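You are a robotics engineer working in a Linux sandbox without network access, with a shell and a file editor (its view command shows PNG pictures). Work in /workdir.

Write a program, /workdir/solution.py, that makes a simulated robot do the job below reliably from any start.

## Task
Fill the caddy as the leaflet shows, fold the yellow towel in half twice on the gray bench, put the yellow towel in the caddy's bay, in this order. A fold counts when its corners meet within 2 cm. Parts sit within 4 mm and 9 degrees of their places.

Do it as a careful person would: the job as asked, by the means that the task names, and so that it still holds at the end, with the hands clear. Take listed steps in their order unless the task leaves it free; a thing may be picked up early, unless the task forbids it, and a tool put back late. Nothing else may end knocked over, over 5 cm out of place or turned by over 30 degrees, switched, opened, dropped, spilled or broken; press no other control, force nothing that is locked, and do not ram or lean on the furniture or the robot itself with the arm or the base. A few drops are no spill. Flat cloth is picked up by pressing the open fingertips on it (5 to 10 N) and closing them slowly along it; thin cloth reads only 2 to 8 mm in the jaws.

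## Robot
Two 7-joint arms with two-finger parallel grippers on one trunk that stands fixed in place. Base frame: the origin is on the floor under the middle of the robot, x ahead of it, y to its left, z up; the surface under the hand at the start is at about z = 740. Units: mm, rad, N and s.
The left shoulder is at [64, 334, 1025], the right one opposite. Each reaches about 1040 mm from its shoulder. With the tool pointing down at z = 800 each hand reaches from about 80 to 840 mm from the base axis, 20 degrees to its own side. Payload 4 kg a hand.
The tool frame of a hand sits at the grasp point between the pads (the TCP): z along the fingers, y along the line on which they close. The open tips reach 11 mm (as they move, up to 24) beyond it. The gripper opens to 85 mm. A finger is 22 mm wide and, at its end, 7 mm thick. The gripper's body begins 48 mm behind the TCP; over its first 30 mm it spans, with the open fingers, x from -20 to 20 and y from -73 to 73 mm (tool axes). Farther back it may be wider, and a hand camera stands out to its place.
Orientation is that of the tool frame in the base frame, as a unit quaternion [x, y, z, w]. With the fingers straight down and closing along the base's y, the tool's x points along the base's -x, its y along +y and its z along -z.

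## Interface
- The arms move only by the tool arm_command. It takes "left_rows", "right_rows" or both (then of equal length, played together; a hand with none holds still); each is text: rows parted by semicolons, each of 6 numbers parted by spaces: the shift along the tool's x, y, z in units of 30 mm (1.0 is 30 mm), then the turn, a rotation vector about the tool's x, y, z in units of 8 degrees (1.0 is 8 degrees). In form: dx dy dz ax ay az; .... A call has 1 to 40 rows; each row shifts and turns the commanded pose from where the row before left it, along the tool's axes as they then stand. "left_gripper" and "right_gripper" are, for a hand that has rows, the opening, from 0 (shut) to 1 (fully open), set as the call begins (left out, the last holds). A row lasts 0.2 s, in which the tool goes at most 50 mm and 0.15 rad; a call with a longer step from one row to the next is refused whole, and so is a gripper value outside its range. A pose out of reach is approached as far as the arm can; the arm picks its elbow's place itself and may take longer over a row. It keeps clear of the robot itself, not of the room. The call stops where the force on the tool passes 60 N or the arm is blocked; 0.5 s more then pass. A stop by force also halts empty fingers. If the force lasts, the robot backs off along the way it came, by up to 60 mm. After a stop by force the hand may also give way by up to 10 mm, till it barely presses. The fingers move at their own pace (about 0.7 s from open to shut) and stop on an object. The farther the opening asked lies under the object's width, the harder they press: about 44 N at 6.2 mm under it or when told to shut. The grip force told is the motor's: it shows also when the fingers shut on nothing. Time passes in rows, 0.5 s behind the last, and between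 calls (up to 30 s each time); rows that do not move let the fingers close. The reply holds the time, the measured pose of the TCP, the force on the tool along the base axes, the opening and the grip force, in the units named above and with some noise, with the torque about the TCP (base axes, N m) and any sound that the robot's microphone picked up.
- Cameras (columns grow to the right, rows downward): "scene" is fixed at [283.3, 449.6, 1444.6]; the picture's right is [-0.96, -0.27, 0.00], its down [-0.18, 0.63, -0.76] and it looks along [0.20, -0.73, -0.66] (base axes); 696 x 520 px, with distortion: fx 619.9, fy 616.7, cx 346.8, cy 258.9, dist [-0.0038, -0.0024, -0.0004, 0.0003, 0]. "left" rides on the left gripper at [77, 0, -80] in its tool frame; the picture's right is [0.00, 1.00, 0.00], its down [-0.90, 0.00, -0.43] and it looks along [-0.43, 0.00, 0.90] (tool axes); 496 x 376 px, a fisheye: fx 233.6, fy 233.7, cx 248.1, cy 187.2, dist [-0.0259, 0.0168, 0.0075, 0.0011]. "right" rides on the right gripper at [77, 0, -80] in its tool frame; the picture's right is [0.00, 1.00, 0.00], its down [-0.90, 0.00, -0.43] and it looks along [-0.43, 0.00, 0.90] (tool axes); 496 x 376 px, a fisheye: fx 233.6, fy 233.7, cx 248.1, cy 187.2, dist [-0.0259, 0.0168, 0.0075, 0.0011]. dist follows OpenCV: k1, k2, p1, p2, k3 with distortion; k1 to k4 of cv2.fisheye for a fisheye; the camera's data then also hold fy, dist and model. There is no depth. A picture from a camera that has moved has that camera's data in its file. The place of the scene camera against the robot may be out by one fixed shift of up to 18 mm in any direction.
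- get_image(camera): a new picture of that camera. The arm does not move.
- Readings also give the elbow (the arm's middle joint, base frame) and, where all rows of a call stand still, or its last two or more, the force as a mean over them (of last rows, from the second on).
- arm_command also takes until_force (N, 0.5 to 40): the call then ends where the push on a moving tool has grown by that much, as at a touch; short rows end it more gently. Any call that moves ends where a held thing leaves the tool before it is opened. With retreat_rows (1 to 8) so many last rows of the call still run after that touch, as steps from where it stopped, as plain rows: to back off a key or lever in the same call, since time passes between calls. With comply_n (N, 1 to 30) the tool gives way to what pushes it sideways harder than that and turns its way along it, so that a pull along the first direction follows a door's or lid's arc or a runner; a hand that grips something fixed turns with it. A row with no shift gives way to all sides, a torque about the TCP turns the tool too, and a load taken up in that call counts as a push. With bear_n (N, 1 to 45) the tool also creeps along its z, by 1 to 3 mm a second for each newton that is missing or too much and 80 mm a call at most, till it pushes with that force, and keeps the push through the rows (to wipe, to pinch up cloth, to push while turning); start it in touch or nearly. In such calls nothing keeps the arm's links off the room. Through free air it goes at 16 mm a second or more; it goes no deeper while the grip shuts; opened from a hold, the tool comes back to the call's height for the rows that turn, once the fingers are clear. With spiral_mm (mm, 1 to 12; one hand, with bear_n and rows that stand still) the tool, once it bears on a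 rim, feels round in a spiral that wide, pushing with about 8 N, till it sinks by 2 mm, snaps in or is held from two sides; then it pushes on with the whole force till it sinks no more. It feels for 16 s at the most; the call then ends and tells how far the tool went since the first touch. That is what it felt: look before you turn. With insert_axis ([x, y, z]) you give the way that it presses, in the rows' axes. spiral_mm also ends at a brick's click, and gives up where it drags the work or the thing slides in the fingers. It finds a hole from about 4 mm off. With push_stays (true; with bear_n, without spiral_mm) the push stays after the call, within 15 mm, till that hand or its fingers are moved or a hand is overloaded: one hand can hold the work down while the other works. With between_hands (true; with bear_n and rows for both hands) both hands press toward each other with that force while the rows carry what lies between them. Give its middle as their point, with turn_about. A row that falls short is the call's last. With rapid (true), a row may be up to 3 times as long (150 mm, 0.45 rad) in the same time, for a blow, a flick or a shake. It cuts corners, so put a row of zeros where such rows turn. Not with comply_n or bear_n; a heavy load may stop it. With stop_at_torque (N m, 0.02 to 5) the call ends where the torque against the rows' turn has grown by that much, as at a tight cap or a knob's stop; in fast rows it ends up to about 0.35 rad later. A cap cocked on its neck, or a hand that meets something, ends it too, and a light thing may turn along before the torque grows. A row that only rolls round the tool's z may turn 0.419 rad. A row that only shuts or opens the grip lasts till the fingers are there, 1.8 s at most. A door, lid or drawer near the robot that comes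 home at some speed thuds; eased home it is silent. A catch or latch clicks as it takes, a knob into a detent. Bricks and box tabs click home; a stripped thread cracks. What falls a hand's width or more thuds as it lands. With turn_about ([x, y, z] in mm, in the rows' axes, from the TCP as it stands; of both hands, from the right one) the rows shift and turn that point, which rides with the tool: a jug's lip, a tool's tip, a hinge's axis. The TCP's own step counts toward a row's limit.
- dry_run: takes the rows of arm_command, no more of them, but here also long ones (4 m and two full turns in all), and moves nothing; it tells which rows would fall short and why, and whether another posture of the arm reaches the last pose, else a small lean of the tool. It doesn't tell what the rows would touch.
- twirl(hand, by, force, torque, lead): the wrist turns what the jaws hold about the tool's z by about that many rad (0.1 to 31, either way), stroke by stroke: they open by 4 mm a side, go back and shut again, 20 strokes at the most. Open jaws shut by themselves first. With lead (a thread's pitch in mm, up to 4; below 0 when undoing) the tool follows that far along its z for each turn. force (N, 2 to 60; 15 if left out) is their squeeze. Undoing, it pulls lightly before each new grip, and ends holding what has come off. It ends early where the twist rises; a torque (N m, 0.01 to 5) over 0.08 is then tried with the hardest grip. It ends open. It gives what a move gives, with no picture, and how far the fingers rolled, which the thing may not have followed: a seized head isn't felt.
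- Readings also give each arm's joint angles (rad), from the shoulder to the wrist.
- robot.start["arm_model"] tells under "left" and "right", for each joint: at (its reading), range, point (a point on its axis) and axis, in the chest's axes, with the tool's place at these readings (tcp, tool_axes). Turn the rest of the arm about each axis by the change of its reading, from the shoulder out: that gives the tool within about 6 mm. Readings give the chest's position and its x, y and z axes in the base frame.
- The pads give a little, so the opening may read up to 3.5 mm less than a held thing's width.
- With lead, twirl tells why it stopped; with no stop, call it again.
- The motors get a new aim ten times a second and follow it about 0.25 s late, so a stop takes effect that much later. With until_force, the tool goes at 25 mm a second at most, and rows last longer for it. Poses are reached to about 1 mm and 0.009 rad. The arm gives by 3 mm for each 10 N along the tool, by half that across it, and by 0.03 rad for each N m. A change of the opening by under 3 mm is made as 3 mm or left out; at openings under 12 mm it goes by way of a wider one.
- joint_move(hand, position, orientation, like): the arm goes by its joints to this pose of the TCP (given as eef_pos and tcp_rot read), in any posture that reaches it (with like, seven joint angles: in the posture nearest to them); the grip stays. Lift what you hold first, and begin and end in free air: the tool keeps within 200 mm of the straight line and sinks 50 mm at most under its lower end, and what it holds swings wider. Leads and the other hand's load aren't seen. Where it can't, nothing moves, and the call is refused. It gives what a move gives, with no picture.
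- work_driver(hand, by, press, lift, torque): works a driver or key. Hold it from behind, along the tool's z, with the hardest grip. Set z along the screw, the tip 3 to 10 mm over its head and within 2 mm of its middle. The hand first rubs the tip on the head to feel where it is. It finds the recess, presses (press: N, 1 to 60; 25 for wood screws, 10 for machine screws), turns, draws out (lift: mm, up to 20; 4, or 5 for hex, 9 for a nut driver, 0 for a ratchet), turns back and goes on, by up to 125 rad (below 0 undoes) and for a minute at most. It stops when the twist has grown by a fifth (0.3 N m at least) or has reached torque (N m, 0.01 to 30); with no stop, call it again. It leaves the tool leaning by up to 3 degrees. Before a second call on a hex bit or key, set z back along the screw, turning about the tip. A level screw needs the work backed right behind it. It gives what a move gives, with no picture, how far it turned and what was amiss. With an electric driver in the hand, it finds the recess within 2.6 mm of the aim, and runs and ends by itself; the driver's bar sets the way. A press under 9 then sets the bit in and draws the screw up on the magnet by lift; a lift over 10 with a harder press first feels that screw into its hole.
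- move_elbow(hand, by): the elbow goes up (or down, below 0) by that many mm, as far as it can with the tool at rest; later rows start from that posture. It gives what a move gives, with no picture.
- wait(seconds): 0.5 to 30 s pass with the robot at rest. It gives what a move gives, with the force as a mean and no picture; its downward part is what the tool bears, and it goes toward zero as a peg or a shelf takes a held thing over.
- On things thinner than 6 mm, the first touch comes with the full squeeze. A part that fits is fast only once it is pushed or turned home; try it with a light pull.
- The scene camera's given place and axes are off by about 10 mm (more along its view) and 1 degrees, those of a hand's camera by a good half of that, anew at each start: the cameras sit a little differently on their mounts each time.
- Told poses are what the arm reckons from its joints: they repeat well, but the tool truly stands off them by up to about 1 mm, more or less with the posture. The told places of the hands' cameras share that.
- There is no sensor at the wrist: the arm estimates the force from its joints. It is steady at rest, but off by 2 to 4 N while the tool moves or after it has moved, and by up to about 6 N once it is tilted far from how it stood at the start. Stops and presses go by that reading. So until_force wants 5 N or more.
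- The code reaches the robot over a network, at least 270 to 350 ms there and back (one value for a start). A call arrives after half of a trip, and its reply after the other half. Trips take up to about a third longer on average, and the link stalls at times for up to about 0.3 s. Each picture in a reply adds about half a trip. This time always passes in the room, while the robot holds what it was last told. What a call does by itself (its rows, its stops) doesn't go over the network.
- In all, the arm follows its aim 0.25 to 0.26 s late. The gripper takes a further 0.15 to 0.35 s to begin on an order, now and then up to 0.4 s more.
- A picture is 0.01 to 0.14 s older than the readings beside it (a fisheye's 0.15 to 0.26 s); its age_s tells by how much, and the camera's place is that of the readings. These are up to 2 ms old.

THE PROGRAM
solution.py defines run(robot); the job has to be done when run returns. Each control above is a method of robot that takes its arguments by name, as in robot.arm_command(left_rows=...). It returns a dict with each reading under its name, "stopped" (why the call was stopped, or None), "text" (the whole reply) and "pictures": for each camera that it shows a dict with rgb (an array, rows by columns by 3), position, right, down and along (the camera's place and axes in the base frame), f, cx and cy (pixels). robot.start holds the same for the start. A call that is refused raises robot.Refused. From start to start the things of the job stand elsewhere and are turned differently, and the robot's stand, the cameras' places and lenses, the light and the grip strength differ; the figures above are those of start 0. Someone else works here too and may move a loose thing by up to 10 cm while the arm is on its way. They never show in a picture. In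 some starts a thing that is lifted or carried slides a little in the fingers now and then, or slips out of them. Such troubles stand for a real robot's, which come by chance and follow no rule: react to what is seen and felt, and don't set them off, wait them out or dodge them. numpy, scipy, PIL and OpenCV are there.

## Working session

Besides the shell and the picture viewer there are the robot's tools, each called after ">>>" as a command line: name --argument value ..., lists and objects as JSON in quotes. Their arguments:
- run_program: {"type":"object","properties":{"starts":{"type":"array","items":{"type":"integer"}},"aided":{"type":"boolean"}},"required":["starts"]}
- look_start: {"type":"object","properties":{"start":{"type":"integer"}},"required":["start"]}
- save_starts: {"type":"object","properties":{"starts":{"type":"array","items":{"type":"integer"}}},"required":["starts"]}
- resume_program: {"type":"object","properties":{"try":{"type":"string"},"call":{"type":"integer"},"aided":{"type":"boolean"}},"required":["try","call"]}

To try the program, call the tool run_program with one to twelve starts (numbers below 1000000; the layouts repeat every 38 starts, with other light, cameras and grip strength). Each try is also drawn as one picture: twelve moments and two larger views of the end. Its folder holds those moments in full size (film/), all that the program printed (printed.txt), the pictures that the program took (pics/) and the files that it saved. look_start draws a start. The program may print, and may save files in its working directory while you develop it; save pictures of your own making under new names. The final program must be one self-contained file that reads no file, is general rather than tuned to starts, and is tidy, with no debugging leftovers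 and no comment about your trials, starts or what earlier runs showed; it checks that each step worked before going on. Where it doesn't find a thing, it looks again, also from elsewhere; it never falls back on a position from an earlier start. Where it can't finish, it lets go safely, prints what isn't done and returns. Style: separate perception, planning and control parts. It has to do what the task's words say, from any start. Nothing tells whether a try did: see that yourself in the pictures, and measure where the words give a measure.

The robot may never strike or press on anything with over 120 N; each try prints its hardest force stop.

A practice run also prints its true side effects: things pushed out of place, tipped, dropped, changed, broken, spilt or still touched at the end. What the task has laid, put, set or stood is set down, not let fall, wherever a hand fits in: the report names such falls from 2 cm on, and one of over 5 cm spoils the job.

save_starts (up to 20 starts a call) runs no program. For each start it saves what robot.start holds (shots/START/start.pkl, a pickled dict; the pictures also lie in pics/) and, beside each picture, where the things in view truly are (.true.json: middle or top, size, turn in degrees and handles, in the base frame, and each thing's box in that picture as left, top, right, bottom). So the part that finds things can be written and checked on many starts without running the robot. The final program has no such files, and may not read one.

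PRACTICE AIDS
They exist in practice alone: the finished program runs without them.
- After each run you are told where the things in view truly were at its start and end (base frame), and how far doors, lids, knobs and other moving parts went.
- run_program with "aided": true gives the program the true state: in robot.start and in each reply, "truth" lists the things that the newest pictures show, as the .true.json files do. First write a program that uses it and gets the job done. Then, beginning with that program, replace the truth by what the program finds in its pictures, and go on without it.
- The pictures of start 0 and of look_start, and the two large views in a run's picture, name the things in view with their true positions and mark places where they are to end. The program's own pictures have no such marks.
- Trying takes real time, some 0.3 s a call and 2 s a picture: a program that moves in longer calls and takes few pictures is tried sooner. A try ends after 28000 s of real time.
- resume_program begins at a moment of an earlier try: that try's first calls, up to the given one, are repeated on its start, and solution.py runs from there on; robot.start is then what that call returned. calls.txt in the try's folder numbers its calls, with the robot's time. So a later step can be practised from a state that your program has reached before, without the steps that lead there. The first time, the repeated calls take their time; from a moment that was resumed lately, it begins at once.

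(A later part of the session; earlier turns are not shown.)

```bash
cd /workdir; cat src/00_head.py src/10_geom.py src/15_models.py src/20_view.py
```

```text
"""Fill the caddy, fold the yellow towel twice on the bench and lay it in the caddy's bay."""
import itertools
from dataclasses import dataclass

import cv2
import numpy as np
from scipy.optimize import least_squares, minimize
from scipy.spatial.transform import Rotation

# ============================================================================
# Geometry helpers (mm; angles in degrees unless they are joint angles)
# ============================================================================

UP = np.array([0.0, 0.0, 1.0])


def vec(*values):
    return np.array(values, float)


def unit(v):
    v = np.asarray(v, float)
    return v / (np.linalg.norm(v, axis=-1, keepdims=True) + 1e-12)


def distance(a, b):
    return float(np.linalg.norm(np.subtract(a, b)))


def wrap(angle, period=360.0):
    return (angle + period / 2) % period - period / 2


def bearing(v):
    return float(np.degrees(np.arctan2(v[1], v[0])))


def heading(angle):
    return vec(np.cos(np.radians(angle)), np.sin(np.radians(angle)), 0.0)


def at_height(point, z):
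    return vec(point[0], point[1], z)


def rot_z(angle):
    c, s = np.cos(np.radians(angle)), np.sin(np.radians(angle))
    return np.array([[c, -s, 0], [s, c, 0], [0, 0, 1]])


def rot_y(angle):
    c, s = np.cos(np.radians(angle)), np.sin(np.radians(angle))
    return np.array([[c, 0, s], [0, 1, 0], [-s, 0, c]])


def rot_x(angle):
    c, s = np.cos(np.radians(angle)), np.sin(np.radians(angle))
    return np.array([[1, 0, 0], [0, c, -s], [0, s, c]])


def rot_vector(v):
    """Rotation matrix of a rotation vector in rad."""
    return cv2.Rodrigues(np.asarray(v, float))[0]


def hand_down(facing, lean=0.0):
    """Tool axes with the fingers down and the camera on the side `facing`.

    A positive lean swings the fingers toward that side and the camera up.
    """
    return rot_z(facing) @ rot_y(-lean) @ np.diag([1.0, -1.0, -1.0])


class Pose:
    """A rigid frame: origin p, and axes in the columns of R."""

    def __init__(self, p, R=None):
        self.p = np.array(p, float)
        self.R = np.eye(3) if R is None else np.array(R, float)

    def __matmul__(self, other):
        return Pose(self.p + self.R @ other.p, self.R @ other.R)

    def inverse(self):
        return Pose(-self.R.T @ self.p, self.R.T)

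    def apply(self, points):
        return np.asarray(points, float) @ self.R.T + self.p

    def local(self, points):
        return (np.asarray(points, float) - self.p) @ self.R

    def shifted(self, shift):
        return Pose(self.p + shift, self.R)

    def at_height(self, z):
        return Pose(at_height(self.p, z), self.R)

    def backed(self, length):
        return Pose(self.p - length * self.R[:, 2], self.R)

    @property
    def yaw(self):
        return bearing(self.R[:, 0])


# ============================================================================
# Models: the shapes of the things and of the hand
# ============================================================================

BENCH_Z = 740.0
BENCH_SIZE = (780.0, 1380.0)

# The caddy's frame stands on the bench in its middle; x points from the insert to the bay.
CADDY_HALF = (156.0, 106.0)
WALL = 6.0
RIM_Z, INSERT_Z, FLOOR_Z = BENCH_Z + 30, BENCH_Z + 20.5, BENCH_Z + 6
INSERT_END = -40.0
BAY_MIDDLE = vec(55, 0, 0)

# The drying board's frame stands on the bench in its middle; x points to the rack of ribs.
BOARD_HALF = (165.0, 80.0)
BOARD_Z, RACK_Z = BENCH_Z + 9, BENCH_Z + 29
RACK = (38.0, 158.0, -50.0, 50.0)
BRUSH_BLOCK = (-150.0, -120.0, 25.0, 55.0)

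# The leaflet's frame stands on the bench under its middle; x points away from the reader.
LEAFLET_HALF = (97.0, 210.0)
LEAFLET_HEIGHT = 265.0

FULL_OPENING = 85.0
CAMERA_AT = vec(77, 0, -80)


def turned(*profile):
    """Vertices of a round convex piece from (radius, height) pairs."""
    angles = np.linspace(0, 2 * np.pi, 24, endpoint=False)
    return np.vstack([np.c_[r * np.cos(angles), r * np.sin(angles), np.full(24, z)] for r, z in profile])


def box_corners(x0, x1, y0, y1, z0, z1):
    return np.array(list(itertools.product((x0, x1), (y0, y1), (z0, z1))), float)


def rib_blade():
    outline = ((-40, 0), (-40, 21), (-28, 39), (-19, 48.5), (-11, 50.5), (28, 54.5), (34, 53.7),
               (38, 51), (40, 46), (40, 21), (40, 0))
    return np.array([(x, y, z) for y, z in outline for x in (-3, 3)], float)


@dataclass(frozen=True, eq=False)
class Part:
    """A part of the kit. Its frame stands in the middle of its foot, turned like the caddy's."""
    name: str
    pieces: tuple      # convex pieces as (vertices, colour)
    hole: tuple        # x, y and the half sizes of its hole in the caddy's frame
    turns: int         # how many ways round it fits its hole; 0 if it is round
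    grip_width: float
    grip_span: tuple   # heights between which the pads may hold it
    lying: float       # tilt of its axis when it lies on its side
    stand: tuple = ()  # x, y of its stand on the drying board

    @property
    def vertices(self):
        return np.vstack([vertices for vertices, _ in self.pieces])

    @property
    def height(self):
        return float(self.vertices[:, 2].max())

    @property
    def middle(self):
        return vec(0, 0, self.height / 2)

    @property
    def is_blade(self):
        return self.turns == 1


def rib(colour, slot, stand):
    return Part(f"{colour} rib", ((rib_blade(), colour),), (slot, 50.2, 4, 41), 1, 6, (26, 50), 90, (stand, 0))


def knob(colour):
    return (turned((7.5, 20), (7, 33)), colour), (turned((7, 33), (9.6, 41), (9.6, 48), (8, 52)), colour)


# The leaflet's steps, in its order.
KIT = (
    rib("red", -54.5, 55), rib("blue", -94.3, 141), rib("bamboo", -134.2, 98),
    Part("slip jar", ((turned((18, 0), (18, 40)), "white"), (turned((18.5, 40), (18.5, 50)), "blue")),
         (-64.6, -20.8, 19, 19), 0, 37, (24, 50), 89.3),
    Part("texture roller", ((turned((9.8, 0), (9.8, 66)), "orange"),), (-59.7, -82.6, 11, 11), 0, 20, (26, 66), 90),
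    Part("round stamp", ((turned((13, 0), (13, 20)), "brown"), *knob("brown")),
         (-128.5, -16.7, 14, 14), 0, 19.5, (39, 50), 96.9),
    Part("square stamp", ((box_corners(-11, 11, -11, 11, 0, 20), "black"), *knob("black")),
         (-128.4, -79.6, 12, 12), 4, 19.5, (39, 50), 92.9),
    Part("slip brush", ((turned((5, 0), (5, 103)), "bamboo"), (turned((5.4, 103), (5.4, 112)), "black"),
                        (turned((5, 112), (6, 120), (4, 131), (0.5, 140)), "white")),
         (-95.6, -52.7, 6, 6), 0, 10.5, (70, 112), 89.5, (-135, 40)),
)


def fingertip_reach(opening):
    """How far the fingertips stand beyond the TCP."""
    return float(np.sqrt(57.15 ** 2 - (opening / 2 - 5.5) ** 2) - 32.8)


def hand_boxes(opening):
    """The hand as boxes (x0, x1, y0, y1, z0, z1) in the tool frame; the two pads come first."""
    gap, tip = opening / 2, fingertip_reach(opening)
    finger = [(-11, 11, gap, gap + 7, tip - 38, tip),
              (-7.5, 7.5, gap + 7, gap + 13.5, tip - 38, tip - 6),
              (-19, 19, gap, gap + 34, tip - 54, tip - 38),
              (-19, 19, min(gap, 22), min(gap + 54, 73), -100, tip - 54)]
    boxes = [box for x0, x1, y0, y1, z0, z1 in finger
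             for box in ((x0, x1, y0, y1, z0, z1), (x0, x1, -y1, -y0, z0, z1))]
    return np.array(boxes + [(-19, 19, -45, 45, -100, -48), (-58, -30, -19, 19, -120, -80),
                             (35, 98, -17, 17, -125, -84), (30, 80, -48, 48, -175, -136),
                             (-36, 36, -38, 38, -260, -98), (-48, 48, -48, 48, -360, -260)], float)


# ============================================================================
# Perception: pictures
# ============================================================================

# Mean and spread of log(red / green), log(blue / green) and log(brightness), against the bench's.
COLOURS = {
    "bench": ((0.0, 0.0, -0.08), (0.03, 0.035, 0.22)),
    "wood": ((0.18, -0.28, 0.0), (0.05, 0.06, 0.28)),
    "shaded wood": ((0.28, -0.45, -0.7), (0.08, 0.08, 0.3)),
    "green": ((-0.36, -0.19, -0.35), (0.09, 0.07, 0.4)),
    "yellow": ((0.16, -0.68, -0.15), (0.08, 0.17, 0.35)),
    "red": ((0.93, -0.16, -0.55), (0.17, 0.08, 0.32)),
    "orange": ((0.54, -0.33, -0.37), (0.09, 0.07, 0.27)),
    "blue": ((-0.3, 0.42, -0.33), (0.13, 0.1, 0.33)),
    "bamboo": ((0.18, -0.38, -0.2), (0.05, 0.06, 0.3)),
    "brown": ((0.26, -0.17, -0.85), (0.06, 0.08, 0.28)),
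    "black": ((0.05, -0.03, -1.08), (0.055, 0.06, 0.32)),
    "white": ((0.02, -0.01, 0.15), (0.04, 0.045, 0.2)),
}
BACKDROP = ("bench", "wood", "green", "yellow")
PART_RIVALS = ("bench", "wood", "shaded wood", "green", "yellow", "red", "orange", "blue", "brown", "black")


class View:
    """A picture of a hand's fisheye camera, with the camera's place corrected by `mount`."""

    def __init__(self, picture, mount, tool, opening):
        self.rgb = np.asarray(picture["rgb"], np.float32)
        self.focal = vec(picture["f"], picture["fy"])
        self.centre = vec(picture["cx"], picture["cy"])
        self.dist = np.array(picture["dist"], float)
        axes = np.array([picture["right"], picture["down"], picture["along"]], float).T
        self.told = Pose(picture["position"], Rotation.from_matrix(axes).as_matrix())
        self.tool, self.opening = tool, opening
        self._fits, self._tone = {}, None
        self.set_mount(mount)

    def set_mount(self, mount):
        self.camera = self.told @ Pose(mount[:3], rot_vector(np.radians(mount[3:])))
        self._margin, self._clear = (3 if mount.any() else 41), None

    def _stretch(self, angle):
        square, k = angle * angle, self.dist
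        return 1 + square * (k[0] + square * (k[1] + square * (k[2] + square * k[3])))

    def project(self, points):
        local = self.camera.local(points)
        off_axis = np.hypot(local[..., 0], local[..., 1]) + 1e-9
        angle = np.minimum(np.arctan2(off_axis, local[..., 2]), 1.5)
        return local[..., :2] * (angle * self._stretch(angle) / off_axis)[..., None] * self.focal + self.centre

    def rays(self, pixels):
        flat = (np.asarray(pixels, float) - self.centre) / self.focal
        radius = angle = np.linalg.norm(flat, axis=-1, keepdims=True) + 1e-9
        for _ in range(6):
            angle = radius / self._stretch(angle)
        return np.concatenate([flat * np.sin(angle) / radius, np.cos(angle)], axis=-1) @ self.camera.R.T

    def on_level(self, pixels, z):
        rays = self.rays(pixels)
        return self.camera.p + rays * (z - self.camera.p[2]) / np.minimum(rays[..., 2:], -0.05)

    def cover(self, shapes, grow=1):
        """Mask of the picture that convex shapes (each a set of points) take up."""
        mask = np.zeros(self.rgb.shape[:2], np.uint8)
        for points in shapes:
            fill_hull(mask, self.project(points), 1)
        return cv2.dilate(mask, np.ones((grow, grow), np.uint8)) > 0

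    @property
    def clear(self):
        """1 where the picture shows the room, 0 on the hand and outside the lens."""
        if self._clear is None:
            rows, columns = np.indices(self.rgb.shape[:2])
            lens = np.hypot(columns - self.centre[0], rows - self.centre[1]) < 1.04 * self.focal[0]
            hand = self.cover([self.tool.apply(box_corners(*box)) for box in hand_boxes(self.opening)[:9]],
                              self._margin)
            self._clear = (lens & ~hand).astype(np.float32)
        return self._clear

    @property
    def tone(self):
        """The picture in the terms of COLOURS."""
        if self._tone is None:
            red, green, blue = cv2.split(cv2.GaussianBlur(self.rgb, (0, 0), 0.7) + 6)
            light = (red + green + blue) / 3
            tone = np.log(cv2.merge([red / green, blue / green, light]))
            gray = (self.clear > 0) & (light > 80) & (np.maximum(red, green) < 255)
            usual = vec(0.07, -0.13, np.log(170))
            for spread in (0.2, 0.08, 0.05):
                gray &= np.abs(tone[..., :2] - usual[:2]).max(axis=-1) < spread
                if gray.sum() > 200:
                    usual = np.median(tone[gray], axis=0)
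            self._tone = tone - usual.astype(np.float32)
        return self._tone

    def fit(self, colour):
        """Log likelihood of each pixel under one colour."""
        if colour not in self._fits:
            mean, spread = (np.array(values, np.float32) for values in COLOURS[colour])
            miss = (((self.tone - mean) / spread) ** 2).sum(axis=-1)
            self._fits[colour] = -4.5 * np.log1p(miss / 6) - np.log(spread).sum()
        return self._fits[colour]

    def evidence(self, colour, rivals):
        """From -1 to 1 for each pixel: does it show this colour rather than a rival? 0 where unseen."""
        best = np.max([self.fit(rival) for rival in rivals if rival != colour], axis=0)
        return np.tanh((self.fit(colour) - np.maximum(best, -1.0)) / 3) * self.clear

    def sample(self, image, points):
        return sample(image, self.project(points))


def sample(image, pixels):
    """Values of an image at pixels (n, m, 2); 0 outside of it."""
    return cv2.remap(image, np.asarray(pixels, np.float32), None, cv2.INTER_LINEAR)


def fill_hull(image, pixels, value):
    hull = cv2.convexHull(np.asarray(pixels, np.float32))
    cv2.fillConvexPoly(image, np.round(hull * 16).astype(np.int32), value, shift=4)


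class Grid:
    """A level raster in some frame; rows run along its x, columns along its y."""

    def __init__(self, x0, x1, y0, y1, step, frame=None):
        self.step, self.origin = step, vec(x0, y0)
        self.frame = frame or Pose(np.zeros(3))
        self.x, self.y = np.meshgrid(np.arange(x0, x1, step), np.arange(y0, y1, step), indexing="ij")

    def points(self, z):
        return self.frame.apply(np.dstack([self.x, self.y, np.full(self.x.shape, z - self.frame.p[2])]))

    def place(self, row, column, z=BENCH_Z):
        return at_height(self.frame.apply(np.r_[self.origin + self.step * vec(row, column), 0]), z)

    def inside(self, x0, x1, y0, y1):
        return (self.x >= x0) & (self.x <= x1) & (self.y >= y0) & (self.y <= y1)

    def evidence(self, views, colour, z, rivals=BACKDROP):
        """Mean evidence for a colour at height z over the views that see each cell."""
        points, total, weight = self.points(z), 0.0, 1e-3
        for view in views:
            pixels = view.project(points)
            steep = np.clip(unit(view.camera.p - points)[..., 2], 0, 1) ** 3
            total = total + steep * sample(view.evidence(colour, rivals), pixels)
            weight = weight + steep * sample(view.clear, pixels)
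        return (total / weight).astype(np.float32)
```

```bash
cd /workdir; cat src/22_furniture.py src/24_parts.py
```

```text
# ============================================================================
# Perception: bench, caddy, drying board and leaflet
# ============================================================================

def room_grid():
    return Grid(100, 1200, -1120, 400, 4.0)


def match_shape(grid, layers, templates, radius, turn=4):
    """Best place and turn of a flat shape in some evidence layers, and its mean evidence there.

    `templates` draws the shape's weights for each layer on a grid in the shape's own frame.
    """
    span = grid.step * np.ceil(radius / grid.step)
    best = (-np.inf, None)
    shapes = [np.float32(t) for t in templates(Grid(-span, span + 1, -span, span + 1, grid.step))]
    size, total = len(shapes[0]), sum(np.abs(shape).sum() for shape in shapes)
    for yaw in np.arange(-180, 180, turn):
        spin = cv2.getRotationMatrix2D((size // 2, size // 2), float(yaw), 1)
        score = sum(cv2.filter2D(layer, -1, cv2.warpAffine(shape, spin, (size, size)),
                                 borderType=cv2.BORDER_CONSTANT) for layer, shape in zip(layers, shapes))
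        row, column = np.unravel_index(score.argmax(), score.shape)
        if score[row, column] / total > best[0]:
            best = (score[row, column] / total, Pose(grid.place(row, column), rot_z(yaw)))
    return best[1], best[0]


def find_caddy(views):
    """The caddy's frame to about a centimetre, or None."""
    def templates(g):
        x, y = CADDY_HALF
        insert = g.inside(WALL - x, INSERT_END, WALL - y, y - WALL)
        ring = g.inside(-x - 20, x + 20, -y - 20, y + 20) & ~g.inside(-x, x, -y, y)
        return 1.0 * g.inside(INSERT_END, x, -y, y) - ring, 1.0 * insert - 0.5 * ring

    grid = room_grid()
    layers = [grid.evidence(views, colour, INSERT_Z - 3) for colour in ("green", "wood")]
    frame, score = match_shape(grid, layers, templates, 220)
    return frame if score > 0.2 else None


def insert_edges(parts):
    """Points on the insert's border and on the rims of these parts' holes, with normals toward the wood."""
    x, y = CADDY_HALF[0] - WALL, CADDY_HALF[1] - WALL
    points, normals = [], []

    def rectangle(cx, cy, half_x, half_y, sense):
        for axis, side in itertools.product((0, 1), (1, -1)):
            half, normal = vec(half_x, half_y), np.eye(2)[axis] * side
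            along = np.eye(2)[1 - axis]
            for s in np.linspace(-1, 1, int(np.clip(half @ along / 3, 3, 14))) * max(half @ along - 4, 1.2):
                points.append(vec(cx, cy) + normal * half + along * s)
                normals.append(normal * sense)

    rectangle((INSERT_END - x) / 2, 0, (INSERT_END + x) / 2, y, -1)
    for part in parts:
        if part.turns:
            rectangle(*part.hole, 1)
            continue
        for angle in range(0, 360, 18):
            normals.append(heading(angle)[:2])
            points.append(vec(*part.hole[:2]) + normals[-1] * part.hole[2])
    level = np.full(len(points), INSERT_Z - BENCH_Z)
    return np.c_[points, level], np.c_[normals, 0 * level]


def peak_offsets(strength, offsets, choice):
    """Where each row of `strength` peaks near its chosen index, to a fraction of a step."""
    index, rows = np.clip(choice, 1, len(offsets) - 2), np.arange(len(strength))
    before, at, after = (strength[rows, index + k] for k in (-1, 0, 1))
    shift = np.clip((before - after) / np.minimum(2 * (before - 2 * at + after), -1e-6), -1, 1)
    return offsets[index] + shift * (offsets[1] - offsets[0]), at, index == choice


def trace_insert(view, caddy, edges, reach, hidden=None):
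    """Pixels where the wood ends across each edge point, which were found, and how many were in sight."""
    points, normals = edges
    offsets = np.arange(-reach, reach + 0.01, 0.25)
    pixels = view.project(caddy.apply(points[:, None] + normals[:, None] * offsets[None, :, None]))
    clear = view.clear if hidden is None else view.clear * ~hidden
    eye = caddy.local(view.camera.p) - points
    on_border = (np.abs(points[:, :2]) > np.subtract(CADDY_HALF, WALL + 0.5)).any(axis=1)
    seen = (sample(clear, pixels).min(axis=1) > 0.99) & ~(on_border & ((eye * normals).sum(axis=1) < 0))
    red = cv2.GaussianBlur(sample(view.rgb[..., 0], pixels), (0, 1), 2.0)
    slope = np.gradient(red, axis=1)
    found, strength, inner = peak_offsets(slope, offsets, (slope * red ** 1.5).argmax(axis=1))
    good = seen & inner & (strength > 1.2)
    return view.project(caddy.apply(points + normals * found[:, None]))[good], good, int(seen.sum())


def insert_misses(view, caddy, edges, trace):
    pixels, good, _ = trace
    seen_at = caddy.local(view.on_level(pixels, INSERT_Z))
    return ((seen_at - edges[0][good]) * edges[1][good]).sum(axis=1)


def slid(frame, change):
    return frame @ Pose([change[0], change[1], 0], rot_z(change[2]))


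def align_insert(view, caddy, parts, reach=30):
    """The caddy's frame as this one view has it, by matching the pattern of these parts' holes."""
    x0, x1, y = WALL - CADDY_HALF[0], INSERT_END, CADDY_HALF[1] - WALL
    plan = Grid(x0 - 5, x1 + 6, -y - 5, y + 6, 1.0)
    wood = plan.inside(x0, x1, -y, y)
    for part in parts:
        dx, dy = np.abs(plan.x - part.hole[0]) / part.hole[2], np.abs(plan.y - part.hole[1]) / part.hole[3]
        wood &= (np.maximum(dx, dy) if part.turns else np.hypot(dx, dy)) > 1
    best = (-1.0, caddy)
    for turn, scale in itertools.product(np.arange(-6, 6.1, 1.5), (0.95, 1.0, 1.05)):
        frame = slid(caddy, (0, 0, turn))
        grid = Grid(x0 - 5 - reach, x1 + 6 + reach, -y - 5 - reach, y + 6 + reach, 1.0, frame)
        level = view.camera.p[2] - scale * (view.camera.p[2] - INSERT_Z)
        score = cv2.matchTemplate(view.sample(view.rgb[..., 0], grid.points(level)), np.float32(wood),
                                  cv2.TM_CCOEFF_NORMED)
        row, column = np.unravel_index(score.argmax(), score.shape)
        if score[row, column] > best[0]:
            found = slid(frame, (row - reach, column - reach, 0))
            best = (score[row, column], found.shifted((level - INSERT_Z) * UP))
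    return best[1]


def calibrate(views, caddy, parts, mount):
    """Fit the camera's mount and the caddy's frame to views of the insert; None if they disagree."""
    edges = insert_edges(parts)
    traces = [trace_insert(view, align_insert(view, caddy, parts), edges, 3.5) for view in views]

    def misses(x):
        for view in views:
            view.set_mount(x[:6])
        frame = slid(caddy, x[6:])
        return np.concatenate([insert_misses(view, frame, edges, trace) for view, trace in zip(views, traces)]
                              + [x[:6] * vec(0.03, 0.03, 0.02, 0.3, 0.3, 0.3)])

    x = np.r_[mount, 0, 0, 0]
    for reach in (2.5, 1.75, 1.75):
        x = least_squares(misses, x, loss="soft_l1", f_scale=0.3).x
        misses(x)
        traces = [trace_insert(view, slid(caddy, x[6:]), edges, reach) for view in views]
    frame = slid(caddy, x[6:])
    agreement = [np.sum(np.abs(insert_misses(view, frame, edges, trace)) < 0.9) / (trace[2] + 10)
                 for view, trace in zip(views, traces)]
    return (x[:6], frame) if min(agreement) > 0.4 else None


def track_caddy(view, caddy, parts, hidden):
    """The caddy's frame refined in a calibrated view, or None if it isn't where it was."""
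    edges, change = insert_edges(parts), np.zeros(3)
    for reach in (4.0, 2.5, 1.75):
        trace = trace_insert(view, slid(caddy, change), edges, reach, hidden)
        change = least_squares(lambda x: np.r_[insert_misses(view, slid(caddy, x), edges, trace), x * vec(0.3, 0.3, 1)],
                               change, loss="soft_l1", f_scale=0.3).x
    agreeing = np.sum(np.abs(insert_misses(view, slid(caddy, change), edges, trace)) < 0.8)
    return slid(caddy, change) if agreeing > max(12, 0.45 * trace[2]) else None


def find_board(views, caddy):
    """The drying board's frame, or None."""
    def templates(g):
        x, y = BOARD_HALF
        board = g.inside(-x, x, -y, y)
        ribs = [g.inside(part.stand[0] - 14, part.stand[0] + 14, -40, 40) for part in KIT[:2]]
        return 1.0 * (board & ~g.inside(*RACK)) - (g.inside(-x - 16, x + 16, -y - 16, y + 16) & ~board), *ribs

    grid = room_grid()
    beside = np.abs(caddy.local(grid.points(BENCH_Z))[..., :2]) > CADDY_HALF
    layers = [np.where(beside.any(axis=-1), grid.evidence(views, "wood", BOARD_Z), np.float32(-1))]
    layers += [np.maximum(grid.evidence(views, colour, RACK_Z + 15), 0) for colour in ("red", "blue")]
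    frame, score = match_shape(grid, layers, templates, 210)
    if score < 0.3:
        return None
    weights = np.float32(templates(Grid(-190, 191, -104, 105, 2.0))[0])
    wood = [(view, view.evidence("wood", BACKDROP)) for view in views]

    def misfit(x):
        points = Grid(-190, 191, -104, 105, 2.0, slid(frame, x)).points(BOARD_Z)
        return -sum((view.sample(image, points) * weights).sum() for view, image in wood)

    return slid(frame, descend(misfit, vec(3, 3, 1.5)))


def descend(cost, steps, evaluations=120):
    """A small change that minimises a cost, searched from zero with these first steps."""
    simplex = np.vstack([np.zeros(len(steps)), np.diag(steps)])
    return minimize(cost, simplex[0], method="Nelder-Mead",
                    options={"initial_simplex": simplex, "maxfev": evaluations, "xatol": 0.1, "fatol": np.inf}).x


def find_bench(views):
    """The bench top as (x0, x1, y0, y1), from its front and right edges."""
    grid, top = room_grid(), 0.0
    for view in views:
        tone, pixels = view.tone, view.project(grid.points(BENCH_Z))
        lit = np.where((tone[..., 2] > -0.4) & (tone[..., 1] - tone[..., 0] < 0.9), 1, -1)
        top = top + sample(np.float32(lit) * view.clear, pixels)
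    top = np.sign(top)

    def rise(profile):
        window = np.r_[np.ones(12), -np.ones(12)]
        return int(np.convolve(profile, window, "same")[12:len(profile) // 2].argmax()) + 12

    corner = grid.place(rise(top[:, 90:230].mean(axis=1)) + 1.5, rise(top[80:170].mean(axis=0)) + 1.5)
    return corner[0], corner[0] + BENCH_SIZE[0], corner[1], corner[1] + BENCH_SIZE[1]


def leaflet_face(up, left):
    """Points on the printed face in the leaflet's frame, from mm up the slope and left of its middle."""
    slope = unit(vec(2 * LEAFLET_HALF[0], 0, LEAFLET_HEIGHT))
    return vec(0, 0, LEAFLET_HEIGHT / 2) + np.multiply.outer(up, slope) + np.multiply.outer(left, vec(0, 1, 0))


def find_leaflet(views, caddy):
    """The leaflet's frame, from the two dark green pictures in its bottom row, or None."""
    pictures = leaflet_face(vec(-102, -100), vec(18, -125))
    grid = room_grid()
    level = BENCH_Z + pictures[0, 2]
    green = grid.evidence(views, "green", level) > 0.3
    green &= (np.abs(caddy.local(grid.points(BENCH_Z))[..., :2]) > np.add(CADDY_HALF, 25)).any(axis=-1)
    count, _, stats, centres = cv2.connectedComponentsWithStats(np.uint8(green))
    spots = [(grid.place(*centres[i][::-1]), stats[i, 4]) for i in range(1, count) if stats[i, 4] > 15]
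    pairs = [(min(size_a, size_b) - 8 * abs(distance(a, b) - distance(*pictures)), a, b)
             for (a, size_a), (b, size_b) in itertools.permutations(spots, 2) if abs(wrap(bearing(a - b) - 90)) < 45]
    if not pairs:
        return None
    score, left, right = max(pairs, key=lambda pair: pair[0])
    turn = rot_z(bearing(left - right) - 90)
    return Pose((left + right) / 2 - turn @ at_height(pictures.mean(axis=0), 0), turn) if score > -100 else None


# ============================================================================
# Perception: the parts
# ============================================================================

# Ways in which a pose may change, as rows of (shift, turn) scaled to what is usual.
ANY_WAY = np.diag([8, 8, 8, 0.3, 0.3, 0.3])
ON_A_LEVEL = ANY_WAY[[0, 1, 5]]


class Sight:
    """What one view tells about one part; `hidden` masks what other things take up."""

    def __init__(self, view, part, hidden=None):
        self.view, self.part = view, part
        shown = 1.0 if hidden is None else np.float32(~hidden)
        self.clear = view.clear * shown
        self.evidence = {colour: view.evidence(colour, PART_RIVALS) * shown for _, colour in part.pieces}
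        if "white" in self.evidence:
            self.evidence["white"] = np.float32(view.fit("white") > 2) * 0.3 * self.clear + np.minimum(
                self.evidence["white"], 0) * np.float32(view.fit("white") <= 2)

    def shows(self, pose):
        """The share of the part that this view could see at a pose."""
        points = pose.apply(self.part.vertices)
        return float(self.view.sample(self.clear, points[None]).mean())

    def pieces(self, pose, floor):
        """The pieces' vertices in the room, cut off at the floor, the farthest piece first."""
        placed = [(pose.apply(vertices), colour) for vertices, colour in self.part.pieces]
        for points, _ in placed:
            points[:, 2] = np.maximum(points[:, 2], floor)
        return sorted(placed, key=lambda piece: -distance(piece[0].mean(axis=0), self.view.camera.p))

    def overlap(self, pose, floor):
        """Summed evidence under the part's shape at a pose, and the pixels of it in sight."""
        pieces = [(self.view.project(points), colour) for points, colour in self.pieces(pose, floor)]
        every = np.vstack([pixels for pixels, _ in pieces])
        low = np.maximum(np.floor(every.min(axis=0)).astype(int), 0)
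        high = np.minimum(np.ceil(every.max(axis=0)).astype(int) + 1, self.clear.shape[::-1])
        if (high <= low).any():
            return 0.0, 0.0
        window = np.s_[low[1]:high[1], low[0]:high[0]]
        labels = np.zeros((high - low)[::-1], np.uint8)
        for label, (pixels, _) in enumerate(pieces, 1):
            fill_hull(labels, pixels - low, label)
        total = sum(self.evidence[colour][window][labels == label].sum()
                    for label, (_, colour) in enumerate(pieces, 1))
        return float(total), float(self.clear[window][labels > 0].sum())

    def outline(self, pose, floor):
        """For each piece: points on its visible outline, their outward normals in the picture, its colour."""
        hulls = []
        for points, colour in self.pieces(pose, floor):
            pixels = self.view.project(points)
            order = cv2.convexHull(np.float32(pixels), returnPoints=False)[:, 0]
            ring = np.r_[order, order[0]]
            sides = np.diff(pixels[ring], axis=0)
            hulls.append((points[ring], pixels[order], sides, unit(sides[:, ::-1] * [1, -1]), colour))
        for index, (ring, _, sides, normals, colour) in enumerate(hulls):
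            run = np.r_[0, np.cumsum(np.linalg.norm(sides, axis=1))]
            at = np.arange(0.7, run[-1], 2.0)
            points = np.column_stack([np.interp(at, run, ring[:, k]) for k in range(3)])
            pixels, keep = self.view.project(points), points[:, 2] > floor + 0.3
            for other, (_, corners, _, outward, other_colour) in enumerate(hulls):
                if other > index or (other < index and other_colour == colour):
                    keep &= ((pixels[:, None] - corners) * outward).sum(axis=2).max(axis=1) > 0.6
            if keep.any():
                yield points[keep], normals[np.searchsorted(run, at[keep]) - 1], colour

    def edges(self, pose, floor, reach):
        """Outline points with normals, how far out the picture has its edge (px), and how surely.

        A long reach goes by the part's colour, a short one by the sharpest change.
        """
        offsets, found = np.arange(-reach - 2, reach + 2.01, 0.5), []
        for points, normals, colour in self.outline(pose, floor):
            lines = self.view.project(points)[:, None] + normals[:, None] * offsets[None, :, None]
            rows, clear = np.arange(len(points)), sample(self.clear, lines)
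            if reach > 2.5:
                evidence = sample(self.evidence[colour], lines)
                choice = (np.cumsum(evidence, axis=1) - 0.03 * offsets ** 2)[:, 4:-4].argmax(axis=1) + 4
                sure = np.minimum(evidence[rows, choice - 3], -evidence[rows, choice + 4]) * 2
                out = offsets[choice] + 0.25
            else:
                slope = np.linalg.norm(np.gradient(sample(self.view.rgb, lines), axis=1), axis=2)
                slope = cv2.GaussianBlur(slope, (0, 1), 1.0)
                choice = (slope * np.exp(-0.5 * (offsets / reach) ** 2))[:, 3:-3].argmax(axis=1) + 3
                out, strength, _ = peak_offsets(slope, offsets, choice)
                sure = (strength - 1.5) / 4
            sure = np.clip(sure, 0, 1) * (np.minimum(clear[rows, choice - 3], clear[rows, choice + 3]) > 0.99)
            found.append((points, normals, out, sure, clear[:, len(offsets) // 2]))
        return [np.concatenate(column) for column in zip(*found)]


def nudged(part, pose, change):
    """A pose shifted, and turned about the part's middle."""
    middle, turn = pose.apply(part.middle), rot_vector(change[3:])
    return Pose(middle + change[:3] + turn @ (pose.p - middle), turn @ pose.R)


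def track(sights, pose, ways=ANY_WAY, floor=0.0, reaches=(8, 6, 4, 3, 2, 1.5, 1.5)):
    """Pull a part's pose onto its outlines in the views, changing it only in the given ways."""
    part, amounts, start = sights[0].part, np.zeros(len(ways)), pose
    for reach in reaches:
        slopes, misses, weights = [], [], []
        for sight in sights:
            edges = sight.edges(pose, floor, reach)
            if not edges:
                continue
            points, normals, out, sure, _ = edges
            arms = points - pose.apply(part.middle)
            moved = points + 0.01 * (ways[:, None, :3] + np.cross(ways[:, None, 3:], arms))
            slopes.append(((sight.view.project(moved) - sight.view.project(points)) * normals).sum(axis=2).T * 100)
            misses.append(out)
            weights.append(sure)
        if not slopes:
            break
        slope, miss, weight = np.vstack(slopes), np.concatenate(misses), np.concatenate(weights)
        step = np.zeros(len(ways))
        for tolerance in (reach, reach / 2, reach / 3):
            trust = weight / (1 + ((miss - slope @ step) / tolerance) ** 2)
            step = np.linalg.solve((slope.T * trust) @ slope + 3 * np.eye(len(ways)),
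                                   (slope.T * trust) @ miss - 3 * amounts)
        amounts = amounts + step
        pose = nudged(part, start, amounts @ ways)
    return pose


def colour_match(sights, pose, floor=0.0):
    """From -1 to 1: how well the pixels under a part's shape have its colours."""
    sums = [sight.overlap(pose, floor) for sight in sights]
    return sum(total / (count + 30) for total, count in sums) / (sum(count / (count + 30) for _, count in sums) + 0.1)


def likeness(sights, pose, floor=0.0):
    """From -1 to 1: how well a part at a pose fits the views in colour and outline."""
    hits = seen = 0.0
    for sight in sights:
        edges = sight.edges(pose, floor, 2)
        if edges:
            _, _, out, sure, clear = edges
            hits += (sure * np.exp(-0.5 * (out / 0.9) ** 2)).sum() / (clear.sum() + 10)
            seen += clear.sum() / (clear.sum() + 10)
    return 0.4 * colour_match(sights, pose, floor) + 0.6 * hits / (seen + 0.1)


def tilt_of(pose):
    return float(np.degrees(np.arccos(np.clip(pose.R[2, 2], -1, 1))))


def resting(part, R, middle, level):
    """The pose of a part, turned as R, with its middle over a point and its lowest point on a level."""
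    return Pose(at_height(middle - R @ part.middle, level - (part.vertices @ R.T)[:, 2].min()), R)


def settled(part, pose, levels):
    """The nearest pose in which the part stands or lies flat on one of the levels; None if none is near."""
    tilt = tilt_of(pose)
    if tilt < 14 or tilt > 166:
        axis = np.cross(pose.R[:, 2], UP * np.sign(pose.R[2, 2]))
        R = rot_vector(unit(axis) * np.arcsin(np.linalg.norm(axis))) @ pose.R
    elif abs(tilt - part.lying) < 10:
        R = rot_z(bearing(pose.R[:, 2])) @ rot_y(part.lying)
        if part.is_blade:
            if abs(pose.R[2, 0]) < 0.97:
                return None
            R = R @ rot_z(0 if pose.R[2, 0] < 0 else 180)
    else:
        return None
    middle = pose.apply(part.middle)
    options = [resting(part, R, middle, level) for level in levels]
    best = min(options, key=lambda option: abs(option.apply(part.middle)[2] - middle[2]))
    return best if abs(best.apply(part.middle)[2] - middle[2]) < 7 else None


@dataclass
class Finding:
    """Where a part is. `level` tells that it rests flat; below `floor` it is hidden in a stand or hole."""
    pose: Pose
    likeness: float
    level: bool
    floor: float = 0.0


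def refine(sights, pose, levels):
    """The best finding near a pose, resting flat on one of `levels(point)` if that fits as well."""
    part = sights[0].part
    pose = track(sights, pose)
    free = Finding(pose, likeness(sights, pose), False)
    flat = settled(part, pose, levels(pose.apply(part.middle)))
    if flat is not None:
        flat = track(sights, flat, ON_A_LEVEL, reaches=(4, 3, 2, 1.5, 1.5))
        found = Finding(flat, likeness(sights, flat), True)
        if found.likeness > free.likeness - 0.05:
            return found
    return free


def attitudes(part):
    """Ways in which a part may stand, lie or lean."""
    for tilt in (0, 180, part.lying, 60, 120):
        upright = tilt % 180 == 0
        turn = 360 if not upright or part.is_blade else 90 if part.turns else 1
        for yaw in range(0, turn, 10 if part.height > 100 else 20):
            for roll in (0, 180) if part.is_blade and not upright else (0,):
                yield rot_z(yaw) @ rot_y(tilt) @ rot_z(roll)


def likely_spots(sights, colour, grid, allowed, size, count=3):
    """Places on the bench where the views agree on a colour."""
    layers = []
    for z in BENCH_Z + vec(10, 25, 45):
        points = grid.points(z)
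        pixels = [sight.view.project(points) for sight in sights]
        total = sum(sample(np.maximum(s.evidence[colour], -0.4), at) for s, at in zip(sights, pixels))
        seen = sum(sample(s.clear, at) for s, at in zip(sights, pixels))
        layers.append(cv2.GaussianBlur(total / (seen + 0.3), (0, 0), size / grid.step))
    heat = np.where(allowed, np.max(layers, axis=0), -1)
    for _ in range(count):
        row, column = np.unravel_index(heat.argmax(), heat.shape)
        if heat[row, column] < -0.2:
            return
        yield grid.place(row, column)
        heat[np.hypot(grid.x - grid.x[row, column], grid.y - grid.y[row, column]) < 30] = -1


def search(sights, grid, allowed, levels):
    """The best finding of a part anywhere in the allowed cells of a grid, or None."""
    part, guesses = sights[0].part, []
    for colour in {colour for _, colour in part.pieces} - {"white"}:
        vertices = np.vstack([vertices for vertices, c in part.pieces if c == colour])
        anchor, size = (vertices.min(axis=0) + vertices.max(axis=0)) / 2, np.median(np.ptp(vertices, axis=0))
        for spot in likely_spots(sights, colour, grid, allowed, min(size, 30) / 4):
            level = max(levels(spot))
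            near = sorted(sights, key=lambda s: distance(s.view.camera.p, spot) / (s.shows(Pose(spot)) + 0.01))[:3]
            poses = [resting(part, R, spot + R @ (part.middle - anchor), level) for R in attitudes(part)]
            scores = [sum(s.overlap(pose, 0.0)[0] for s in near) for pose in poses]
            kept = []
            for index in np.argsort(scores)[::-1]:
                if len(kept) < 4 and all(differ(part, poses[index], other) for other in kept):
                    kept.append(poses[index])
            guesses += [(near, pose) for pose in kept]
    findings = [refine(near, pose, levels) for near, pose in guesses]
    return max(findings, key=lambda found: found.likeness + 0.04 * found.level, default=None)


def differ(part, a, b):
    """Are two attitudes of a part clearly not the same?"""
    return a.R[:, 2] @ b.R[:, 2] < 0.7 or (part.is_blade and a.R[:, 1] @ b.R[:, 1] < 0.7)
```

```bash
cd /workdir; cat src/30_kin.py src/40_arm.py src/90_dev.py dev.py
```

```text
class Reach:
    """Closed-form kinematics of one arm (shoulder, elbow and wrist as points)."""

    def __init__(self, model, chest):
        points = np.array(model["point"], float) + chest
        self.limit = np.array(model["range"], float)[:, 1]
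        self.shoulder = at_height(points[0], points[1][2])
        self.upper = distance(points[3], points[1])
        self.fore = distance(points[5], points[3])
        self.hand = distance(np.add(model["tcp"], chest), points[5])
        mirror = np.sign(model["axis"][0][2])
        self.sign = vec(mirror, 1, -mirror, 1, -mirror, 1, -mirror)

    def joints(self, p, R, swivel=0.0):
        """Joint angles for tool poses (n, 3) and (n, 3, 3), and the wrist's span."""
        to_wrist = p - self.hand * R[:, :, 2] - self.shoulder
        span = np.linalg.norm(to_wrist, axis=1)
        along = to_wrist / span[:, None]
        d = np.clip(span, self.upper - self.fore + 1, self.upper + self.fore - 0.1)
        rise = np.arccos((self.upper ** 2 + d ** 2 - self.fore ** 2) / (2 * self.upper * d))[:, None]
        above = unit(UP - along * along[:, 2:])
        out = np.cos(swivel) * above + np.sin(swivel) * np.cross(along, above)
        upper = np.cos(rise) * along + np.sin(rise) * out
        fore = unit(along * d[:, None] - self.upper * upper)
        hinge = unit(np.cross(upper, fore))
        wrist = np.stack([np.cross(hinge, fore), hinge, fore], axis=1) @ R
        ahead = np.where(np.sum(upper[:, :2] * along[:, :2], axis=1) < 0, -1.0, 1.0)
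        base = np.arctan2(ahead * upper[:, 1], ahead * upper[:, 0])
        side = np.stack([-np.sin(base), np.cos(base), 0 * base], axis=1)
        twist = np.arctan2(np.sum(np.cross(side, hinge) * upper, axis=1), np.sum(side * hinge, axis=1))
        q = np.stack([base, ahead * np.arccos(upper[:, 2]), twist,
                      np.arccos(np.clip(np.sum(upper * fore, axis=1), -1, 1)),
                      np.arctan2(wrist[:, 1, 2], wrist[:, 0, 2]), np.arccos(np.clip(wrist[:, 2, 2], -1, 1)),
                      np.arctan2(-wrist[:, 2, 1], wrist[:, 2, 0])], axis=1)
        return q * self.sign, span

    def slack(self, q, span):
        """How far postures are from the arm's limits, in rad (100 mm of span count as 1)."""
        room = self.limit - np.abs(q)
        room[:, [4, 6]] -= 0.25
        return np.minimum(room.min(axis=1), (self.upper + self.fore - 6 - span) / 100)

    def flipped(self, q):
        """The same tool poses with the wrist bent the other way."""
        other = q * vec(1, 1, 1, 1, 1, -1, 1)
        other[:, [4, 6]] = wrap(other[:, [4, 6]] + np.pi, 2 * np.pi)
        return other

    def posture(self, poses):
        """The least twisted posture for each pose, and its slack."""
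        q, span = self.joints(*stacked(poses))
        q = np.where(np.abs(q[:, 4:5]) > 1.9, self.flipped(q), q)
        return q, self.slack(q, span)

    def ease(self, poses):
        return float(self.posture(poses)[1].min())

    def follow(self, poses, now):
        """Least slack along a dense path that begins at joint angles `now`, and its last posture."""
        q, span = self.joints(*stacked(poses))
        last = np.array(now, float)
        for i, options in enumerate(np.stack([q, self.flipped(q)], axis=1)):
            options[:, [4, 6]] = last[[4, 6]] + wrap(options[:, [4, 6]] - last[[4, 6]], 2 * np.pi)
            last = q[i] = options[np.argmin(np.abs(options - last)[:, 4:].sum(axis=1))]
        slack = self.slack(q, span)
        return float(slack[min(len(slack) - 1, 3):].min()), last


def stacked(poses):
    return np.array([pose.p for pose in poses]), np.array([pose.R for pose in poses])


def between(start, end, count, long_way=False):
    """Poses after `start` up to `end`: a straight line, a swing of the fingers and a roll about them."""
    swing, roll = swing_and_roll(start, end, long_way)
    return [Pose(start.p + (end.p - start.p) * s, rot_vector(swing * s) @ start.R @ rot_z(roll * s))
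            for s in np.arange(1, count + 1) / count]


def swing_and_roll(start, end, long_way=False):
    axis = np.cross(start.R[:, 2], end.R[:, 2])
    swing = unit(axis) * np.arctan2(np.linalg.norm(axis), start.R[:, 2] @ end.R[:, 2])
    roll = bearing(((rot_vector(swing) @ start.R).T @ end.R)[:, 0])
    return swing, roll - np.copysign(360.0, roll) if long_way else roll


def rows_needed(start, end, step, long_way=False, turn=0.14):
    swing, roll = swing_and_roll(start, end, long_way)
    angle = np.hypot(np.linalg.norm(swing), np.radians(roll))
    return max(1, int(np.ceil(max(distance(start.p, end.p) / step, angle / turn))))


class Trouble(Exception):
    """A step did not work out; the text says which and how."""


class Arm:
    """One arm, its gripper and its camera."""

    def __init__(self, rig, side):
        self.rig, self.side = rig, side
        start = rig.robot.start
        self.reach = Reach(start["arm_model"][side], np.array(start["chest position"], float))
        self.mount = np.zeros(6)

    def _read(self, name):
        return self.rig.reading[f"{self.side}_{name}"]

    @property
    def pose(self):
        return Pose(self._read("eef_pos"), Rotation.from_quat(self._read("tcp_rot")).as_matrix())

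    @property
    def joints(self):
        return np.array(self._read("joint angles"), float)

    @property
    def force(self):
        return np.array(self._read("wrist_force"), float)

    @property
    def width(self):
        return float(self._read("width"))

    def look(self):
        picture = self.rig.robot.get_image(camera=self.side)["pictures"][self.side]
        return View(picture, self.mount, self.pose, self.width)

    def move(self, *goals, **options):
        """Go through the poses in straight lines; tells why the motion stopped, or None."""
        return self.rig.move({self: goals}, **options)

    def shift(self, shift, **options):
        return self.move(self.pose.shifted(shift), **options)

    def hold_still(self, rows=1, opening=None, **options):
        return self.rig.send({self: [np.zeros(6)] * rows}, opening, **options)

    def set_opening(self, opening):
        self.hold_still(1, opening)

    def travel(self, *goals, step=48.0, opening=None, settle=1):
        """Go through poses in free air, rolling the wrist the way that it has room for."""
        path, pose, now, least = [], self.pose, self.joints, np.inf
        for goal in goals:
            legs = [between(pose, goal, rows_needed(pose, goal, step, way), way) for way in (False, True)]
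            outcomes = [self.reach.follow(leg, now) for leg in legs]
            way = int(outcomes[0][0] < 0.05 and outcomes[1][0] > outcomes[0][0])
            path += legs[way]
            pose, now, least = goal, outcomes[way][1], min(least, outcomes[way][0])
        stopped = self.rig.play({self: path}, opening, settle)
        if stopped:
            raise Trouble(f"the {self.side} arm was stopped on its way: {stopped}")
        if not self.is_at(goals[-1]):
            self.regroup(goals[-1])

    def is_at(self, goal, slack=9.0):
        turn = Rotation.from_matrix(self.pose.R.T @ goal.R).magnitude()
        return distance(self.pose.p, goal.p) < slack and turn < 0.06

    def regroup(self, goal):
        """Go to a pose by the joints, ending in an untwisted posture."""
        like = self.reach.posture([goal])[0][0]
        try:
            self.rig.reading = self.rig.robot.joint_move(
                hand=self.side, position=goal.p.tolist(), like=like.tolist(),
                orientation=Rotation.from_matrix(goal.R).as_quat().tolist())
        except self.rig.robot.Refused as refusal:
            raise Trouble(f"the {self.side} arm cannot reach a pose: {refusal}")
        if not self.is_at(goal):
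            raise Trouble(f"the {self.side} arm fell short of a pose")


class Rig:
    """The link to the robot: turns paths into rows and keeps the newest reading."""

    def __init__(self, robot):
        self.robot, self.reading = robot, robot.start
        self.left, self.right = Arm(self, "left"), Arm(self, "right")

    def other(self, arm):
        return self.left if arm is self.right else self.right

    def send(self, rows, opening=None, **options):
        for first in range(0, len(next(iter(rows.values()))), 40):
            for arm, lines in rows.items():
                options[f"{arm.side}_rows"] = ";".join(
                    " ".join(f"{x:.5f}" for x in line) for line in lines[first:first + 40])
                if opening is not None:
                    options[f"{arm.side}_gripper"] = float(np.clip(opening / FULL_OPENING, 0, 1))
            self.reading = self.robot.arm_command(**options)
            if self.reading["stopped"]:
                return self.reading["stopped"]
        return None

    def play(self, paths, opening=None, settle=1, **options):
        """Run dense paths of equal length, one pose a row."""
        rows = {}
        for arm, path in paths.items():
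            steps = [a.inverse() @ b for a, b in zip([arm.pose] + path, path)]
            rows[arm] = [np.r_[s.p / 30, Rotation.from_matrix(s.R).as_rotvec(degrees=True) / 8] for s in steps]
            rows[arm] += [np.zeros(6)] * settle
        return self.send(rows, opening, **options)

    def move(self, goals, step=45.0, opening=None, settle=1, **options):
        """Take one or both hands through their poses, in step with each other."""
        paths, poses = {arm: [] for arm in goals}, {arm: arm.pose for arm in goals}
        for stage in zip(*goals.values()):
            count = max(rows_needed(poses[arm], goal, step) for arm, goal in zip(goals, stage))
            for arm, goal in zip(goals, stage):
                paths[arm] += between(poses[arm], goal, count)
                poses[arm] = goal
        return self.play(paths, opening, settle, **options)


import builtins, os, time, pickle, json
np.set_printoptions(precision=1, suppress=True, linewidth=170)
_log = open('log.txt', 'w')
def log(*a): builtins.print(*a, file=_log, flush=True)
try: START = int(os.getcwd().split('start')[-1])
except ValueError: START = -1
class Spy:
    """wraps the robot: logs calls, keeps truth"""
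    def __init__(s, robot):
        s.r = robot; s.start = robot.start; s.Refused = robot.Refused; s.t0 = time.time(); s.n = 0
        s.truth = {}; s.rec = []; s.last = robot.start; s.note(robot.start)
    def note(s, r):
        for t in r.get('truth') or []: s.truth[t['name']] = t
    def __getattr__(s, name):
        f = getattr(s.r, name)
        def g(**kw):
            r = f(**kw); s.n += 1; s.note(r)
            if name == 'get_image':
                log(f"#{s.n} img {kw['camera']}")
                s.rec.append(dict(n=s.n, camera=kw['camera'], truth=r.get('truth'), reading={k: v for k, v in s.last.items() if k not in ('pictures', 'text', 'truth', 'arm_model')}))
                pickle.dump(s.rec, open('rec.pkl', 'wb'))
            elif name != 'dry_run':
                s.last = r
                hs = [h for h in ('left', 'right') if h + '_rows' in kw or kw.get('hand') == h]
                opts = {k: (round(v, 2) if isinstance(v, float) else v) for k, v in kw.items() if 'rows' not in k and k not in ('position', 'orientation', 'like', 'hand')}
                extra = [l for l in r['text'].split('\n') if l and l.split(':')[0] not in r and not l.startswith('truth')]
                log(f"  #{s.n} {name[:5]} t{r['time']} r{time.time()-s.t0:.0f}", *[f"{h[0]}{np.array(r[h+'_eef_pos'])} F{np.array(r[h+'_wrist_force'])} w{r[h+'_width']} q{np.array(r[h+'_joint angles'])[2:]}" for h in hs], opts or '', (r['stopped'] or '')[:75], *extra)
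            return r
        return g
    def at(s, name):
        t = s.truth[name]; return np.array(t.get('centre', t.get('top')), float)
def for_cam(c, R): return Pose(np.array(c, float) - R @ CAMERA_AT, R)
import glob,pickle,json,sys,os
_src=''.join(open(f).read() for f in sorted(glob.glob('/workdir/src/[0-8]*.py')))
exec(compile(_src,'src','exec'))
np.set_printoptions(precision=1,suppress=True,linewidth=170)
def loadpic(path):
    d=json.load(open(path[:-4]+'.json')); d['rgb']=cv2.imread(path)[:,:,::-1].copy(); return d
def pics(run,cam=''):
    fs=sorted(glob.glob(f'/workdir/runs/{run}/pics/*{cam}.png'),key=lambda x:int(x.split('/')[-1].split('_')[0]))
    return [f for f in fs if not f.split('/')[-1].startswith('000')]
def views(run,cam='',mount=np.zeros(6)):
    out=[]
    for f,r in zip(pics(run,cam),[r for r in recs(run) if cam in r['camera']]):
        h=r['camera']; g=r['reading']; v=View(loadpic(f),mount,Pose(g[h+'_eef_pos'],Rotation.from_quat(g[h+'_tcp_rot']).as_matrix()),g[h+'_width']); v.truth={t['name']:t for t in r['truth'] or []}; v.n=r['n']; v.side=h; out.append(v)
    return out
def u8(a): return np.clip(a,0,255).astype(np.uint8)
def recs(run): return pickle.load(open(f'/workdir/runs/{run}/rec.pkl','rb'))
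def truth0(i):
    T={}
    for c in ('scene','left','right'):
        for t in json.load(open(f'/workdir/shots/{i%38}/pics/000_{c}.true.json'))['things']: T[t['name']]=t
    return T
def plane(v,P,x0,x1,y0,y1,res,z=0):
    X,Y=np.meshgrid(np.arange(x1,x0,-res),np.arange(y1,y0,-res),indexing='ij')
    m=v.project(P.apply(np.stack([X,Y,0*X+z],-1))).astype(np.float32)
    return u8(cv2.remap(v.rgb,m[...,0],m[...,1],cv2.INTER_CUBIC))
def show(ims,cols,scale=1,labels=None,path='/workdir/tmp/m.png'):
    h=max(i.shape[0] for i in ims); w=max(i.shape[1] for i in ims); rows=-(-len(ims)//cols)
    M=np.zeros((rows*h,cols*w,3),np.uint8)
    for k,i in enumerate(ims):
        i=u8(i)
        if i.ndim==2: i=np.dstack([i]*3)
        M[k//cols*h:k//cols*h+i.shape[0],k%cols*w:k%cols*w+i.shape[1]]=i[:,:,::-1]
    M=cv2.resize(M,None,fx=scale,fy=scale,interpolation=cv2.INTER_AREA if scale<1 else cv2.INTER_CUBIC)
    for k,l in enumerate(labels or []): cv2.putText(M,str(l),(int(k%cols*w*scale)+3,int(k//cols*h*scale)+13),0,0.45,(0,255,255),1)
    cv2.imwrite(path,M)
def caddy_true(i):
    t=truth0(i)['green caddy']; return Pose([*t['centre'][:2],740],rot_z(t['yaw']+90))
def true_pose(part,t):
    R=rot_z(t['yaw']+90)
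    return Pose(np.array(t['centre'])-R@part.middle*[1,1,0]-[0,0,t['centre'][2]-t['foot_top_z'][0]],R)
def draw(v,part,pose,im,k=1,o=(0,0),col=(0,255,0)):
    for vert,c in part.pieces:
        h=cv2.convexHull(((v.project(pose.apply(vert))-o+0.5)*k-0.5).astype(np.float32)); cv2.polylines(im,[np.round(h*16).astype(np.int32)],True,col,1,cv2.LINE_AA,4)
def crop(v,part,pose,half=40,k=3,more=()):
    c=np.round(v.project(pose.apply(part.middle))).astype(int)-half
    im=cv2.warpAffine(u8(v.rgb),np.float32([[k,0,(0.5-c[0])*k-0.5],[0,k,(0.5-c[1])*k-0.5]]),(2*half*k,2*half*k),flags=cv2.INTER_CUBIC)
    draw(v,part,pose,im,k,c)
    for p in more: draw(v,part,p,im,k,c,(255,0,255))
    return im
PART={p.name:p for p in KIT}
```

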